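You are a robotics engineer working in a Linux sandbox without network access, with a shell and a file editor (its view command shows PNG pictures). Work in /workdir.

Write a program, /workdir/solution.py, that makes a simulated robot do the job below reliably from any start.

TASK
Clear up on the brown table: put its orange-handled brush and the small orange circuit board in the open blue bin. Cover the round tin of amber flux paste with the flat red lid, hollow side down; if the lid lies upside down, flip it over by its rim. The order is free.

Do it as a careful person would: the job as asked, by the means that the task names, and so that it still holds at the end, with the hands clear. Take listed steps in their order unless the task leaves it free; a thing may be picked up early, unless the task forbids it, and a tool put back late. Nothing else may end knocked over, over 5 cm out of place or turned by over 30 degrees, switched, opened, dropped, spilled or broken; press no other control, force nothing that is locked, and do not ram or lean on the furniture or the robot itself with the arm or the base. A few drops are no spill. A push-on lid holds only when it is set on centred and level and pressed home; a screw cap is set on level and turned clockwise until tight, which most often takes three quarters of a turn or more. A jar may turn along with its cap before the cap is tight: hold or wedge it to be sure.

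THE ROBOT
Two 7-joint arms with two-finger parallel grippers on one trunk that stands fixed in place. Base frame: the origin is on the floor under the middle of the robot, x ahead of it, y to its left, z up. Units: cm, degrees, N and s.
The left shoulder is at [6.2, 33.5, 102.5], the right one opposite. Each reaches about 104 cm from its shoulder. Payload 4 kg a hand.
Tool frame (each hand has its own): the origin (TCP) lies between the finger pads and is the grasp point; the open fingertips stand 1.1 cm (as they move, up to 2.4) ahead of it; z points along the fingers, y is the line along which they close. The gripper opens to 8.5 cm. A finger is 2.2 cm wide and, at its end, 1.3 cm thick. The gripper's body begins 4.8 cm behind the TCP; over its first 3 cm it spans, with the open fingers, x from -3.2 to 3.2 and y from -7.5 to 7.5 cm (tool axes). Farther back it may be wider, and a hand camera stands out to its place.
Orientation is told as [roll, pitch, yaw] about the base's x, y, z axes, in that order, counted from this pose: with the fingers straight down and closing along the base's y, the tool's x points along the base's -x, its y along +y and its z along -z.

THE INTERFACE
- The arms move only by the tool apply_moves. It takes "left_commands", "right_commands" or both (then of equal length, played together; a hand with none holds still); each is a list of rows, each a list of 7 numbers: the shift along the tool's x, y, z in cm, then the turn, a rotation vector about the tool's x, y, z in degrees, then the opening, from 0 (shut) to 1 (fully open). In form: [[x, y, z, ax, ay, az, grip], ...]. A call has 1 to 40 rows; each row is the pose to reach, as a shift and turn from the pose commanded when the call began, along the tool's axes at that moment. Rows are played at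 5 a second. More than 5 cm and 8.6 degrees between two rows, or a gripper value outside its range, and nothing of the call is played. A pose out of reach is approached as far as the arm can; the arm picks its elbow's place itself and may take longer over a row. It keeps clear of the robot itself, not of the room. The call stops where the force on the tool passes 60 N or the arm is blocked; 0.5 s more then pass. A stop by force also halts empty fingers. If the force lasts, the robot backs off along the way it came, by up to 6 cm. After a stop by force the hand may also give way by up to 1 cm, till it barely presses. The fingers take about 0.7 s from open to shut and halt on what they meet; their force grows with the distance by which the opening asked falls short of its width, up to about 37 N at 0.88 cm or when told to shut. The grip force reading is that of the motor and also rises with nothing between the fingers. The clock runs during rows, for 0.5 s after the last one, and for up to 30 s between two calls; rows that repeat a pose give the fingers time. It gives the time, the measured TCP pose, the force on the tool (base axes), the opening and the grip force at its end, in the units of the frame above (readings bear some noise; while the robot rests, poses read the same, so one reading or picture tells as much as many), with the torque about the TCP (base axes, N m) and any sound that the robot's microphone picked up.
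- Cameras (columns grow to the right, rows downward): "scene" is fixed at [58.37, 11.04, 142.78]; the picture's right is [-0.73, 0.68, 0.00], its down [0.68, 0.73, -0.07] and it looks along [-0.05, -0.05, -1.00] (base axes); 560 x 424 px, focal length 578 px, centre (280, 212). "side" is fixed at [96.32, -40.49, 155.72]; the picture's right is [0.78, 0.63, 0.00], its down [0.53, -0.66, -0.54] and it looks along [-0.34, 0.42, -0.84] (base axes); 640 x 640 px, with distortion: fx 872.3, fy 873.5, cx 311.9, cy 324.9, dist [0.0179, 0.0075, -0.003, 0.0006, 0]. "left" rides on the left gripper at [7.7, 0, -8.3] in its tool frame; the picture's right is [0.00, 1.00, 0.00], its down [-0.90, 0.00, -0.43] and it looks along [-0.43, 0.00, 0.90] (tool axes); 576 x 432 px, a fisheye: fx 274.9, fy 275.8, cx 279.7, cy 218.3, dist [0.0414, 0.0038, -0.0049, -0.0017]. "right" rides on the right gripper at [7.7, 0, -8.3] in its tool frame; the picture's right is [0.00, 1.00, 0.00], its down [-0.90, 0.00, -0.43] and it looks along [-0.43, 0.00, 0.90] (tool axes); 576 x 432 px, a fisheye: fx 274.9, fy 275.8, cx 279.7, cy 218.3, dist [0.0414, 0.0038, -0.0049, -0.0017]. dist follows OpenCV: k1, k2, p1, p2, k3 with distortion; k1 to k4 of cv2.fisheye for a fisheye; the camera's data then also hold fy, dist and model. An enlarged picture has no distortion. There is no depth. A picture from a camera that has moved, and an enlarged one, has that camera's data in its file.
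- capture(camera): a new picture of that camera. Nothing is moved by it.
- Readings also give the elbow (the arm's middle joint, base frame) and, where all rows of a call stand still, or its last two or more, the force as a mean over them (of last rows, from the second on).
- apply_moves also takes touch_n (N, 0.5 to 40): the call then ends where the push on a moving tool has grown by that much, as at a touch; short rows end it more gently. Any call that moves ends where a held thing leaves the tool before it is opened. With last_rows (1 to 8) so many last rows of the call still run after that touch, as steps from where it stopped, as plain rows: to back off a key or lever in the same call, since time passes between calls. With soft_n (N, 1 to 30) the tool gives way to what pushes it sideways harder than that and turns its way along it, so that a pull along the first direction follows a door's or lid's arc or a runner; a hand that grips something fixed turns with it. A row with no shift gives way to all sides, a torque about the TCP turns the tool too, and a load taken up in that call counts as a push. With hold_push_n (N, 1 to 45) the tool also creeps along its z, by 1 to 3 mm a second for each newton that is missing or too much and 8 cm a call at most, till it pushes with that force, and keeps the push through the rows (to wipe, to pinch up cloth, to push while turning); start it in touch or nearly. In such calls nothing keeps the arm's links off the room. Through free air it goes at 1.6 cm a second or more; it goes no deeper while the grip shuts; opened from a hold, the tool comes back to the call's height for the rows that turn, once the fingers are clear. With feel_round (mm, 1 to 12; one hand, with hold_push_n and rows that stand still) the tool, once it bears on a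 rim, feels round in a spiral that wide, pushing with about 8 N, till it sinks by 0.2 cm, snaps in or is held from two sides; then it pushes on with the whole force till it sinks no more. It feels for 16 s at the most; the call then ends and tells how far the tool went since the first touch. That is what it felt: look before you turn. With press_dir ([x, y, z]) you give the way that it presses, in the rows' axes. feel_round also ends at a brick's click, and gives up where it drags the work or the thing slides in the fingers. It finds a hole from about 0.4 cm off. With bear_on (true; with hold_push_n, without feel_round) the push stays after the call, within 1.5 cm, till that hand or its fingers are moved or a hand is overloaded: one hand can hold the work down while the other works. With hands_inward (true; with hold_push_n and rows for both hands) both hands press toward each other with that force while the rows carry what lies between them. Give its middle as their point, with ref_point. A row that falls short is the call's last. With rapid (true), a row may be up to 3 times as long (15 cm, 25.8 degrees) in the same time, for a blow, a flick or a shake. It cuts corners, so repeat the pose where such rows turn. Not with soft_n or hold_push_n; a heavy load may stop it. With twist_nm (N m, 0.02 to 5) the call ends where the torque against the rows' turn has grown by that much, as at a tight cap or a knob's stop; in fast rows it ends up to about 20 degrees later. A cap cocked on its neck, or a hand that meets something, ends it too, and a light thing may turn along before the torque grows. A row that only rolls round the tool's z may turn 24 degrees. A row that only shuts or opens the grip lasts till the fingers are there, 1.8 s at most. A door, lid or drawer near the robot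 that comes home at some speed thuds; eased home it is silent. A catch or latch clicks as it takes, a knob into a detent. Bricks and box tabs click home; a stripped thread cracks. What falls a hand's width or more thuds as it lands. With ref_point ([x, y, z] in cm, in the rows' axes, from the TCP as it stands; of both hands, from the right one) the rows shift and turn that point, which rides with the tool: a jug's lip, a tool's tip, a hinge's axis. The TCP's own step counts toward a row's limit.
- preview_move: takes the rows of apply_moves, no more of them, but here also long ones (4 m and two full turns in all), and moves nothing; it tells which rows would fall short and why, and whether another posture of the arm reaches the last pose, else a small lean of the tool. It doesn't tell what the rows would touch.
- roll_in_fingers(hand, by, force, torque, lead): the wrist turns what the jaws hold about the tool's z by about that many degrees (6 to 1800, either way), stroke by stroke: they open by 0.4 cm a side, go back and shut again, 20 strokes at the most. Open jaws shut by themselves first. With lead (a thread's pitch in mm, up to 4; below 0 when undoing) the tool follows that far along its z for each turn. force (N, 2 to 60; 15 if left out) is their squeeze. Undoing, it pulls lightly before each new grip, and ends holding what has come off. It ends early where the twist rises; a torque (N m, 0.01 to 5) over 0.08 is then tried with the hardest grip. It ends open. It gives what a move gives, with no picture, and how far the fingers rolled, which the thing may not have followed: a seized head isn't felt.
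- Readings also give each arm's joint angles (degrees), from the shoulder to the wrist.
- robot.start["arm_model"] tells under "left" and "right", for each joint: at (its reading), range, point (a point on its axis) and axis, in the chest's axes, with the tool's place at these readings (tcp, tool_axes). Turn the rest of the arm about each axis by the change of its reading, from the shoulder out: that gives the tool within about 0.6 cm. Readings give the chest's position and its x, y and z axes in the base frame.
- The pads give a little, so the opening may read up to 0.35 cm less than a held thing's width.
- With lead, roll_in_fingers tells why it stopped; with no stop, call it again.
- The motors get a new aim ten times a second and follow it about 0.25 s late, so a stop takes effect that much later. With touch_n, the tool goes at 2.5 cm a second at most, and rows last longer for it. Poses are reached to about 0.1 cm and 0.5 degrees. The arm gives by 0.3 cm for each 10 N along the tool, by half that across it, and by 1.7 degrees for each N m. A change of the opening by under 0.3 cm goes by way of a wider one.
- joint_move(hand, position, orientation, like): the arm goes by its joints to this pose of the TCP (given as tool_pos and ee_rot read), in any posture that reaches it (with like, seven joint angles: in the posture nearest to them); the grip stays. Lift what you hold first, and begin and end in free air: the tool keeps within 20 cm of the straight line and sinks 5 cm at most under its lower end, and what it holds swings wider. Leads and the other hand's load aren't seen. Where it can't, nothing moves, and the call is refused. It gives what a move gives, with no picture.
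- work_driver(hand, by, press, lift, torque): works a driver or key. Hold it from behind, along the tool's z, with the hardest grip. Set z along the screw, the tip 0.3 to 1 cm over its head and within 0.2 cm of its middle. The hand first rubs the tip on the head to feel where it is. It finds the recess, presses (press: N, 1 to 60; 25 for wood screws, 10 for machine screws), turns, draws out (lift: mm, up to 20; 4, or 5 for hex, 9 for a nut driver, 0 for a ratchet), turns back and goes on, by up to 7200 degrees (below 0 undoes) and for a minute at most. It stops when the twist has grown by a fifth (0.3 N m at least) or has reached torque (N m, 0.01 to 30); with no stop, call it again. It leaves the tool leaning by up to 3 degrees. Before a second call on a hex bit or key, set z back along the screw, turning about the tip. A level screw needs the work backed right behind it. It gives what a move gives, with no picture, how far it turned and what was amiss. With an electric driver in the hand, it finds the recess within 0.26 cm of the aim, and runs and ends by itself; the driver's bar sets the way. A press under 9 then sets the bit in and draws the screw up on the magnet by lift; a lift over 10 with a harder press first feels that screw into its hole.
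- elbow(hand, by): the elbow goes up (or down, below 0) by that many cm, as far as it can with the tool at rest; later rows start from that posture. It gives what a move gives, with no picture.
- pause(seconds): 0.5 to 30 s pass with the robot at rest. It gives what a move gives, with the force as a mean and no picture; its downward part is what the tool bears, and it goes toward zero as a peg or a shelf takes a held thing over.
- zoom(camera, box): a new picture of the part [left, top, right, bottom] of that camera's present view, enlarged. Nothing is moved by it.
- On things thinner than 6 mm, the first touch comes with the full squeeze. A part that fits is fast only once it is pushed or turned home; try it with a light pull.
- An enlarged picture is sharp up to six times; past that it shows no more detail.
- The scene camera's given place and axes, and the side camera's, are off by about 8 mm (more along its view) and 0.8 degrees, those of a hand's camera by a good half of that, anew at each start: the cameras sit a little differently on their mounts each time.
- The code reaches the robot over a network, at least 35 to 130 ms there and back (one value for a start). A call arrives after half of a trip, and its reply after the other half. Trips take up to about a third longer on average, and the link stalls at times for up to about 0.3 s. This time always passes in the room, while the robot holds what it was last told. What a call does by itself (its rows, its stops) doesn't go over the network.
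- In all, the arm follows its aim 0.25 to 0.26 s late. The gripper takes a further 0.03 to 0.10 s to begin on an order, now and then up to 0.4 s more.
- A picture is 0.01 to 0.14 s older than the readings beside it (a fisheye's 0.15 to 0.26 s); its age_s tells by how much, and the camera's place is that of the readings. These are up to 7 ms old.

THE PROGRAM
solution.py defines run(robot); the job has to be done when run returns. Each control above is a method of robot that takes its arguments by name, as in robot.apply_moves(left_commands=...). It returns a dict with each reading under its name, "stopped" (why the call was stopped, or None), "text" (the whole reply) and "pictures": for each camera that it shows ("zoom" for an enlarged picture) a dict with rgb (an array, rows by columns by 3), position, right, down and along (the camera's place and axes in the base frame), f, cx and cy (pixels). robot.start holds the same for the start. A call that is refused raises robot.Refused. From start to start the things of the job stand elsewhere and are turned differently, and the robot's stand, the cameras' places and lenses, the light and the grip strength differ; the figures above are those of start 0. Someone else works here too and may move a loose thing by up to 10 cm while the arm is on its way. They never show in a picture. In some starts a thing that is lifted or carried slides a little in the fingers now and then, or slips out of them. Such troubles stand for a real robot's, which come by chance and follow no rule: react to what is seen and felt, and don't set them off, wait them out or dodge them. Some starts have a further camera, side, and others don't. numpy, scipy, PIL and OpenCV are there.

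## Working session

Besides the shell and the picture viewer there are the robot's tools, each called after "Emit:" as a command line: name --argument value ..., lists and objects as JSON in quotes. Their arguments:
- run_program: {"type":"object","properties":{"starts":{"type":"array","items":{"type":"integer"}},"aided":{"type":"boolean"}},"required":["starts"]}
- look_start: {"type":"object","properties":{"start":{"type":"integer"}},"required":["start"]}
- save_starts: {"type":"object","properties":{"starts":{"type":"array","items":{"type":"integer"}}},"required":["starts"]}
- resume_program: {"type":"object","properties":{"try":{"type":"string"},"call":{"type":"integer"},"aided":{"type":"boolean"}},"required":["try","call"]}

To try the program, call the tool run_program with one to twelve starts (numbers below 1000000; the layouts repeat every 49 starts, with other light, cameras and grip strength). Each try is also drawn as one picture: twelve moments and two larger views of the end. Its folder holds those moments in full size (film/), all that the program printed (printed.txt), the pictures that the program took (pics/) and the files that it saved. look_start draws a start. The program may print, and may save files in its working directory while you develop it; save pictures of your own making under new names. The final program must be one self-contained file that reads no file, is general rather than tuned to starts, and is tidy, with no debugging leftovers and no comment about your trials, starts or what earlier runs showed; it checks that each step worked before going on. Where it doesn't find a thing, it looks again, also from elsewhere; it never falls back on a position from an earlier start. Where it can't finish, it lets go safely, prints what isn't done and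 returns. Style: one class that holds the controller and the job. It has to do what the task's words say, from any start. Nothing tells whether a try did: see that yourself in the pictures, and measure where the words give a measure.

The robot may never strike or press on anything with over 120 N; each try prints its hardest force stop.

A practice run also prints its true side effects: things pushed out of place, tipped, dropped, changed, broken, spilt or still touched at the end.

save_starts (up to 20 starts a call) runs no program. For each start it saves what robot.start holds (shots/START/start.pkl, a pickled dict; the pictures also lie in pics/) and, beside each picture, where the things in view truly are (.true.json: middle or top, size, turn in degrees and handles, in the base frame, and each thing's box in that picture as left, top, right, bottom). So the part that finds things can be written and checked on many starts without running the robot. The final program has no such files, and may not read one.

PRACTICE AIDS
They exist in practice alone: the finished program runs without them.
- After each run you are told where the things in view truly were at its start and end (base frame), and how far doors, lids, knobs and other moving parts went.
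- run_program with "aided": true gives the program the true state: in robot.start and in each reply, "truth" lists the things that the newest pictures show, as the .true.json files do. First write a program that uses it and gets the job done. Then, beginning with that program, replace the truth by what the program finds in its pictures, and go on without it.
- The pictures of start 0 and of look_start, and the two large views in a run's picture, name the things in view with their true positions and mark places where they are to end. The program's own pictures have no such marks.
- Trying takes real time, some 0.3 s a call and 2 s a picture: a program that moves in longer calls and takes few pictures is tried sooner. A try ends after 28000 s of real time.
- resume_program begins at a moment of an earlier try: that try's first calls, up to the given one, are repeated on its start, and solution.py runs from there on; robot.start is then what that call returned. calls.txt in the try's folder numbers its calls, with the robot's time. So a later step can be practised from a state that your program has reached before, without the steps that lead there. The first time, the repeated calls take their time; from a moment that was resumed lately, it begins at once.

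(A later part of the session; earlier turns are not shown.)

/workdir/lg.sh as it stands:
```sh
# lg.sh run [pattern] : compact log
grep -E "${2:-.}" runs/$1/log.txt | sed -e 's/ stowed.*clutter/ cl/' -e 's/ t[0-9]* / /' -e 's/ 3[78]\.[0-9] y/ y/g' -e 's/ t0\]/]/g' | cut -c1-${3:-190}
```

Emit:
run_program --starts '[300,301,302,303,304,305,306,307,308,309,310,311]'

```text
start 300: the program ran to its end; ended at 260 s after 142 calls; force stops 0; side effects: none; picture: runs/038_start300/film.png
truly, at the start (base frame, cm): flat brush middle [49.1, -2.3, 38.5], turned 16.0 degrees; parts bin middle [64.3, 13.7, 44.2], turned 107.0 degrees; audio board middle [55.1, -7.5, 38.7], turned -89.0 degrees; lid middle [59.0, 12.7, 51.8], turned -90.0 degrees; tin of flux paste middle [68.9, -4.9, 38.8], turned -74.0 degrees; piece of sleeving middle [44.7, -10.4, 38.3]; fan rotor middle [56.3, -43.0, 39.4], turned to -0.0 degrees (shut 0.0, open 360.0); brass lug middle [49.5, -6.2, 38.1], turned -89.0 degrees; screw middle [42.2, -2.3, 38.3], turned -170.0 degrees
truly, at the end (base frame, cm): flat brush middle [64.3, 13.6, 38.9], turned 16.0 degrees; parts bin middle [64.3, 13.7, 44.2], turned 107.0 degrees; audio board middle [66.0, 13.2, 40.1], turned -163.0 degrees; lid middle [68.8, -4.9, 39.8], turned -108.0 degrees; tin of flux paste middle [68.9, -4.9, 38.8], turned -74.0 degrees; piece of sleeving middle [44.7, -10.4, 38.3]; brass lug middle [49.3, -6.2, 38.1], turned -89.0 degrees; fan rotor middle [56.3, -43.0, 39.4], turned to -0.0 degrees (shut 0.0, open 360.0); screw middle [42.2, -2.3, 38.3], turned -170.0 degrees
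truly, parts that move: fan rotor turns from 0 (shut) to 360 (open) degrees: -0 at the start, -0 to -0 on the way, -0 at the end; fan head turns from 0 (shut) to 25 (open) degrees: -0 at the start, -0 to -0 on the way, -0 at the end
The job is done.

start 301: the program ran to its end; ended at 366 s after 208 calls; force stops 0; side effects: none; picture: runs/038_start301/film.png
truly, at the start (base frame, cm): flat brush middle [54.1, -7.3, 38.5], turned 16.0 degrees; parts bin middle [74.6, 9.3, 44.2], turned 169.0 degrees; audio board middle [77.8, -18.8, 38.7], turned 82.0 degrees; lid middle [54.5, 7.3, 39.9], turned -112.0 degrees; tin of flux paste middle [55.8, 1.9, 38.8], turned -29.0 degrees; piece of sleeving middle [49.7, -15.4, 38.3]; brass lug middle [54.5, -11.2, 38.1], turned -89.0 degrees
truly, at the end (base frame, cm): flat brush middle [75.6, 9.2, 38.9], turned -85.0 degrees; parts bin middle [74.5, 9.3, 44.2], turned 169.0 degrees; audio board middle [77.8, 12.3, 39.8], turned 6.0 degrees; lid middle [55.8, 1.8, 39.8], turned 54.0 degrees; tin of flux paste middle [55.8, 1.9, 38.8], turned -29.0 degrees; piece of sleeving middle [49.7, -15.4, 38.3]; brass lug middle [54.5, -11.2, 38.1], turned -89.0 degrees; screw middle [47.2, -7.4, 38.3], turned -170.0 degrees
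truly, parts that move: fan rotor turns from 0 (shut) to 360 (open) degrees: -0 at the start, -0 to -0 on the way, -0 at the end; fan head turns from 0 (shut) to 25 (open) degrees: -0 at the start, -0 to -0 on the way, -0 at the end
The job is done.

start 302: the program ran to its end; ended at 292 s after 163 calls; force stops 0; side effects: none; picture: runs/038_start302/film.png
truly, at the start (base frame, cm): flat brush middle [49.1, -7.3, 38.5], turned 16.0 degrees; parts bin middle [69.8, 9.0, 44.2], turned -170.0 degrees; audio board middle [55.1, -12.5, 38.7], turned -89.0 degrees; lid middle [49.9, 10.0, 39.8], turned -74.0 degrees; tin of flux paste middle [53.3, 4.6, 38.8], turned -53.0 degrees; piece of sleeving middle [44.7, -15.4, 38.3]; brass lug middle [49.5, -11.2, 38.1], turned -89.0 degrees; screw middle [42.2, -7.4, 38.3], turned -170.0 degrees
truly, at the end (base frame, cm): flat brush middle [71.0, 9.2, 38.9], turned -63.0 degrees; parts bin middle [69.8, 9.0, 44.2], turned -170.0 degrees; audio board middle [69.4, 11.8, 40.1], turned -140.0 degrees; lid middle [53.0, 4.7, 39.8], turned 60.0 degrees; tin of flux paste middle [53.3, 4.6, 38.8], turned -53.0 degrees; piece of sleeving middle [44.7, -15.4, 38.3]; brass lug middle [49.3, -11.2, 38.1], turned -89.0 degrees; screw middle [42.2, -7.4, 38.3], turned -170.0 degrees
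truly, parts that move: fan rotor turns from 0 (shut) to 360 (open) degrees: -0 at the start, -0 to -0 on the way, -0 at the end; fan head turns from 0 (shut) to 25 (open) degrees: -0 at the start, -0 to -0 on the way, -0 at the end
The job is done.

start 303: the program ran to its end; ended at 292 s after 165 calls; force stops 0; side effects: none; picture: runs/038_start303/film.png
truly, at the start (base frame, cm): flat brush middle [49.1, -2.3, 38.5], turned 16.0 degrees; parts bin middle [64.7, 16.7, 44.2], turned -99.0 degrees; audio board middle [39.5, 11.6, 38.7], turned 147.0 degrees; lid middle [58.4, 13.5, 46.7], turned -99.0 degrees; tin of flux paste middle [70.1, -4.7, 38.8], turned -111.0 degrees; piece of sleeving middle [44.7, -10.4, 38.3]; brass lug middle [49.5, -6.2, 38.1], turned -89.0 degrees
truly, at the end (base frame, cm): flat brush middle [64.6, 16.5, 39.3], turned -11.0 degrees; parts bin middle [64.6, 16.6, 44.2], turned -99.0 degrees; audio board middle [63.3, 17.7, 39.1], turned 171.0 degrees; lid middle [70.1, -5.2, 39.8], turned 125.0 degrees; tin of flux paste middle [70.1, -4.7, 38.8], turned -111.0 degrees; piece of sleeving middle [44.7, -10.4, 38.3]; brass lug middle [49.5, -6.2, 38.1], turned -89.0 degrees; fan rotor middle [56.3, -43.0, 39.4], turned to -0.0 degrees (shut 0.0, open 360.0); screw middle [42.2, -2.4, 38.3], turned -170.0 degrees
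truly, parts that move: fan rotor turns from 0 (shut) to 360 (open) degrees: -0 at the start, -0 to -0 on the way, -0 at the end; small pliers handle turns from 0 (shut) to 30 (open) degrees: 0 at the start, 0 to 0 on the way, 0 at the end
Trying again: the brush has left the fingers
The job is done.

start 304: the program ran to its end; ended at 323 s after 182 calls; force stops 0; side effects: none; picture: runs/038_start304/film.png
truly, at the start (base frame, cm): flat brush middle [54.1, -2.3, 38.5], turned 16.0 degrees; parts bin middle [71.6, 16.0, 44.2], turned 173.0 degrees; audio board middle [59.7, -12.3, 38.7], turned -108.0 degrees; lid middle [54.7, 8.7, 39.1], turned -90.0 degrees; tin of flux paste middle [75.7, -13.9, 38.8], turned -117.0 degrees; piece of sleeving middle [49.7, -10.4, 38.3]; brass lug middle [54.5, -6.2, 38.1], turned -89.0 degrees; fan rotor middle [61.3, -43.0, 39.4], turned to -0.0 degrees (shut 0.0, open 360.0); screw middle [47.2, -2.4, 38.3], turned -170.0 degrees; fan head middle [68.5, -45.5, 37.3], turned to -0.0 degrees (shut 0.0, open 25.0)
truly, at the end (base frame, cm): flat brush middle [73.4, 15.3, 39.5], turned 83.0 degrees; parts bin middle [71.6, 16.0, 44.2], turned 173.0 degrees; audio board middle [72.0, 19.0, 39.1], turned -97.0 degrees; lid middle [76.1, -14.0, 39.6], turned 47.0 degrees; tin of flux paste middle [75.7, -13.9, 38.8], turned -117.0 degrees; piece of sleeving middle [49.7, -10.4, 38.3]; brass lug middle [54.5, -6.2, 38.1], turned -89.0 degrees; screw middle [47.2, -2.4, 38.3], turned -170.0 degrees
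truly, parts that move: fan rotor turns from 0 (shut) to 360 (open) degrees: -0 at the start, -0 to -0 on the way, -0 at the end; fan head turns from 0 (shut) to 25 (open) degrees: -0 at the start, -0 to -0 on the way, -0 at the end; small pliers handle turns from 0 (shut) to 30 (open) degrees: 0 at the start, 0 to 0 on the way, 0 at the end
Trying again: the brush has been moved
The job is done.

start 305: the program ran to its end; ended at 266 s after 157 calls; force stops 0; side effects: none; picture: runs/038_start305/film.png
truly, at the start (base frame, cm): flat brush middle [49.1, -2.3, 38.5], turned 16.0 degrees; parts bin middle [54.4, 15.8, 44.2], turned -69.0 degrees; audio board middle [55.1, -7.5, 38.7], turned -89.0 degrees; lid middle [59.8, 13.4, 47.0], turned -90.0 degrees; tin of flux paste middle [71.3, -12.4, 38.8], turned 90.0 degrees; piece of sleeving middle [44.7, -10.4, 38.3]; brass lug middle [49.5, -6.2, 38.1], turned -89.0 degrees; fan rotor middle [56.3, -43.0, 39.4], turned to -0.0 degrees (shut 0.0, open 360.0); screw middle [42.2, -2.4, 38.3], turned -170.0 degrees; fan head middle [63.5, -45.5, 37.3], turned to -0.0 degrees (shut 0.0, open 25.0)
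truly, at the end (base frame, cm): flat brush middle [53.8, 15.4, 38.9], turned 22.0 degrees; parts bin middle [54.4, 15.8, 44.2], turned -69.0 degrees; audio board middle [54.4, 15.7, 40.1], turned -38.0 degrees; lid middle [70.9, -12.1, 39.6], turned 156.0 degrees; tin of flux paste middle [71.3, -12.4, 38.8], turned 90.0 degrees; piece of sleeving middle [44.7, -10.4, 38.3]; brass lug middle [49.5, -6.2, 38.1], turned -89.0 degrees; screw middle [42.2, -2.4, 38.3], turned -170.0 degrees
truly, parts that move: fan rotor turns from 0 (shut) to 360 (open) degrees: -0 at the start, -0 to -0 on the way, -0 at the end; fan head turns from 0 (shut) to 25 (open) degrees: -0 at the start, -0 to -0 on the way, -0 at the end; small pliers handle turns from 0 (shut) to 30 (open) degrees: 0 at the start, 0 to 0 on the way, 0 at the end
The job is done.

start 306: the program ran to its end; ended at 425 s after 251 calls; force stops 0; side effects: screw tipped; picture: runs/038_start306/film.png
truly, at the start (base frame, cm): flat brush middle [49.1, 2.7, 38.5], turned 16.0 degrees; parts bin middle [68.5, 17.5, 44.2], turned 0.0 degrees; audio board middle [55.1, -2.5, 38.7], turned -89.0 degrees; lid middle [51.1, 17.5, 38.8], turned -90.0 degrees; tin of flux paste middle [68.5, -0.4, 38.8], turned -173.0 degrees; piece of sleeving middle [44.7, -5.4, 38.3]; brass lug middle [49.5, -1.2, 38.1], turned -89.0 degrees
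truly, at the end (base frame, cm): flat brush middle [67.7, 17.4, 38.9], turned 89.0 degrees; parts bin middle [68.5, 17.5, 44.2], turned 0.0 degrees; audio board middle [69.4, 18.8, 40.1], turned -90.0 degrees; lid middle [67.7, -0.9, 39.8], turned 179.0 degrees; tin of flux paste middle [68.5, -0.4, 38.8], turned -173.0 degrees; fan rotor middle [56.3, -38.0, 39.4], turned to -0.0 degrees (shut 0.0, open 360.0); piece of sleeving middle [44.7, -5.4, 38.3]; brass lug middle [49.2, -1.2, 38.1], turned -89.0 degrees
truly, parts that move: fan rotor turns from 0 (shut) to 360 (open) degrees: -0 at the start, -0 to -0 on the way, -0 at the end; fan head turns from 0 (shut) to 25 (open) degrees: -0 at the start, -0 to -0 on the way, -0 at the end
Trying again: the brush has left the fingers
Trying again: the lid has left the fingers
The job is done.

start 307: the program ran to its end; ended at 262 s after 144 calls; force stops 0; side effects: none; picture: runs/038_start307/film.png
truly, at the start (base frame, cm): flat brush middle [49.1, -2.3, 38.5], turned 16.0 degrees; parts bin middle [52.0, 17.6, 44.2], turned -104.0 degrees; audio board middle [55.1, -7.5, 38.7], turned -89.0 degrees; lid middle [59.6, 12.2, 51.2], turned -93.0 degrees; tin of flux paste middle [70.0, -5.1, 38.8], turned -126.0 degrees; piece of sleeving middle [44.7, -10.4, 38.3]; brass lug middle [49.5, -6.2, 38.1], turned -89.0 degrees
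truly, at the end (base frame, cm): flat brush middle [52.0, 18.5, 38.9], turned 1.0 degrees; parts bin middle [52.0, 17.6, 44.2], turned -104.0 degrees; audio board middle [50.5, 17.9, 40.1], turned -74.0 degrees; lid middle [70.2, -5.1, 39.8], turned -120.0 degrees; tin of flux paste middle [70.0, -5.1, 38.8], turned -126.0 degrees; piece of sleeving middle [44.7, -10.4, 38.3]; brass lug middle [49.4, -6.2, 38.1], turned -89.0 degrees; fan rotor middle [56.3, -43.0, 39.4], turned to -0.0 degrees (shut 0.0, open 360.0)
truly, parts that move: fan rotor turns from 0 (shut) to 360 (open) degrees: -0 at the start, -0 to -0 on the way, -0 at the end; fan head turns from 0 (shut) to 25 (open) degrees: -0 at the start, -0 to -0 on the way, -0 at the end; small pliers handle turns from 0 (shut) to 30 (open) degrees: 0 at the start, 0 to 0 on the way, 0 at the end
The job is done.

start 308: the program ran to its end; ended at 312 s after 170 calls; force stops 0; side effects: none; picture: runs/038_start308/film.png
truly, at the start (base frame, cm): flat brush middle [49.1, -2.3, 38.5], turned 16.0 degrees; parts bin middle [63.2, 16.7, 44.2], turned -116.0 degrees; audio board middle [60.4, -13.8, 38.7], turned -84.0 degrees; lid middle [65.1, 15.5, 39.2], turned -35.0 degrees; tin of flux paste middle [66.8, -4.5, 38.8], turned 76.0 degrees; piece of sleeving middle [44.7, -10.4, 38.3]; brass lug middle [49.5, -6.2, 38.1], turned -89.0 degrees; screw middle [42.2, -2.4, 38.3], turned -170.0 degrees; fan rotor middle [56.3, -43.0, 39.4], turned to -0.0 degrees (shut 0.0, open 360.0)
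truly, at the end (base frame, cm): flat brush middle [63.2, 16.7, 38.9], turned -26.0 degrees; parts bin middle [63.2, 16.7, 44.2], turned -116.0 degrees; audio board middle [60.6, 18.0, 40.1], turned -84.0 degrees; lid middle [67.1, -4.5, 39.8], turned -29.0 degrees; tin of flux paste middle [66.8, -4.5, 38.8], turned 76.0 degrees; piece of sleeving middle [44.7, -10.4, 38.3]; brass lug middle [49.5, -6.2, 38.1], turned -89.0 degrees; fan rotor middle [56.3, -43.0, 39.4], turned to -0.0 degrees (shut 0.0, open 360.0)
truly, parts that move: fan rotor turns from 0 (shut) to 360 (open) degrees: -0 at the start, -0 to -0 on the way, -0 at the end; small pliers handle turns from 0 (shut) to 30 (open) degrees: 0 at the start, 0 to 0 on the way, 0 at the end; fan head turns from 0 (shut) to 25 (open) degrees: -0 at the start, -0 to -0 on the way, -0 at the end
The job is done.

start 309: the program ran to its end; ended at 286 s after 166 calls; force stops 0; side effects: none; picture: runs/038_start309/film.png
truly, at the start (base frame, cm): flat brush middle [59.1, -2.3, 38.5], turned 16.0 degrees; parts bin middle [78.5, 12.5, 44.2], turned 0.0 degrees; audio board middle [61.7, 9.2, 38.7], turned 58.0 degrees; lid middle [62.6, 11.0, 39.5], turned -73.0 degrees; tin of flux paste middle [67.7, -14.3, 38.8], turned -171.0 degrees; piece of sleeving middle [54.7, -10.4, 38.3]; brass lug middle [59.5, -6.2, 38.1], turned -89.0 degrees; screw middle [52.2, -2.3, 38.3], turned -170.0 degrees; fan rotor middle [66.3, -43.0, 39.4], turned to -0.0 degrees (shut 0.0, open 360.0)
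truly, at the end (base frame, cm): flat brush middle [79.3, 11.5, 38.9], turned -75.0 degrees; parts bin middle [78.4, 12.5, 44.2], turned 0.0 degrees; audio board middle [80.7, 15.0, 39.8], turned 22.0 degrees; lid middle [67.8, -14.1, 39.8], turned 0.0 degrees; tin of flux paste middle [67.7, -14.3, 38.8], turned -171.0 degrees; piece of sleeving middle [54.7, -10.4, 38.3]; brass lug middle [59.5, -6.2, 38.1], turned -89.0 degrees; screw middle [52.2, -2.3, 38.3], turned -170.0 degrees
truly, parts that move: fan rotor turns from 0 (shut) to 360 (open) degrees: -0 at the start, -0 to -0 on the way, -0 at the end; fan head turns from 0 (shut) to 25 (open) degrees: -0 at the start, -0 to -0 on the way, -0 at the end
The job is done.

start 310: the program ran to its end; ended at 405 s after 211 calls; force stops 0; side effects: none; picture: runs/038_start310/film.png
truly, at the start (base frame, cm): flat brush middle [49.1, -7.3, 38.5], turned 16.0 degrees; parts bin middle [70.8, 7.6, 44.2], turned 177.0 degrees; audio board middle [48.1, 3.5, 38.7], turned 172.0 degrees; lid middle [50.4, 5.8, 39.7], turned -86.0 degrees; tin of flux paste middle [63.6, -10.9, 38.8], turned -78.0 degrees; piece of sleeving middle [44.7, -15.4, 38.3]; brass lug middle [49.5, -11.2, 38.1], turned -89.0 degrees
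truly, at the end (base frame, cm): flat brush middle [70.7, 8.2, 38.9], turned -78.0 degrees; parts bin middle [70.8, 7.6, 44.2], turned 177.0 degrees; audio board middle [70.7, 6.0, 40.2], turned -138.0 degrees; lid middle [63.7, -10.8, 39.8], turned 168.0 degrees; tin of flux paste middle [63.6, -10.9, 38.8], turned -78.0 degrees; piece of sleeving middle [44.7, -15.4, 38.3]; brass lug middle [49.5, -11.2, 38.1], turned -89.0 degrees; screw middle [42.2, -7.3, 38.3], turned -170.0 degrees
truly, parts that move: fan rotor turns from 0 (shut) to 360 (open) degrees: -0 at the start, -0 to -0 on the way, -0 at the end; fan head turns from 0 (shut) to 25 (open) degrees: -0 at the start, -0 to -0 on the way, -0 at the end
Trying again: the board has left the fingers
Trying again: the board has been moved
The job is done.

start 311: the program ran to its end; ended at 273 s after 145 calls; force stops 0; side effects: none; picture: runs/038_start311/film.png
truly, at the start (base frame, cm): flat brush middle [49.1, -2.3, 38.5], turned 16.0 degrees; parts bin middle [65.6, 15.3, 44.2], turned -92.0 degrees; audio board middle [45.6, 12.2, 38.7], turned 67.0 degrees; lid middle [59.4, 13.0, 46.1], turned -92.0 degrees; tin of flux paste middle [71.9, -10.6, 38.8], turned -94.0 degrees; brass lug middle [49.5, -6.2, 38.1], turned -89.0 degrees; piece of sleeving middle [44.7, -10.4, 38.3]; screw middle [42.2, -2.4, 38.3], turned -170.0 degrees
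truly, at the end (base frame, cm): flat brush middle [65.5, 16.2, 38.9], turned 13.0 degrees; parts bin middle [65.5, 15.1, 44.2], turned -91.0 degrees; audio board middle [66.9, 14.3, 40.0], turned 179.0 degrees; lid middle [71.7, -10.4, 39.6], turned 149.0 degrees; tin of flux paste middle [71.9, -10.6, 38.8], turned -94.0 degrees; piece of sleeving middle [44.7, -10.4, 38.3]; brass lug middle [49.5, -6.2, 38.1], turned -89.0 degrees; fan rotor middle [56.3, -43.0, 39.4], turned to -0.0 degrees (shut 0.0, open 360.0); screw middle [42.2, -2.4, 38.3], turned -170.0 degrees
truly, parts that move: fan rotor turns from 0 (shut) to 360 (open) degrees: -0 at the start, -0 to -0 on the way, -0 at the end; fan head turns from 0 (shut) to 25 (open) degrees: -0 at the start, -0 to -0 on the way, -0 at the end
The job is done.
```

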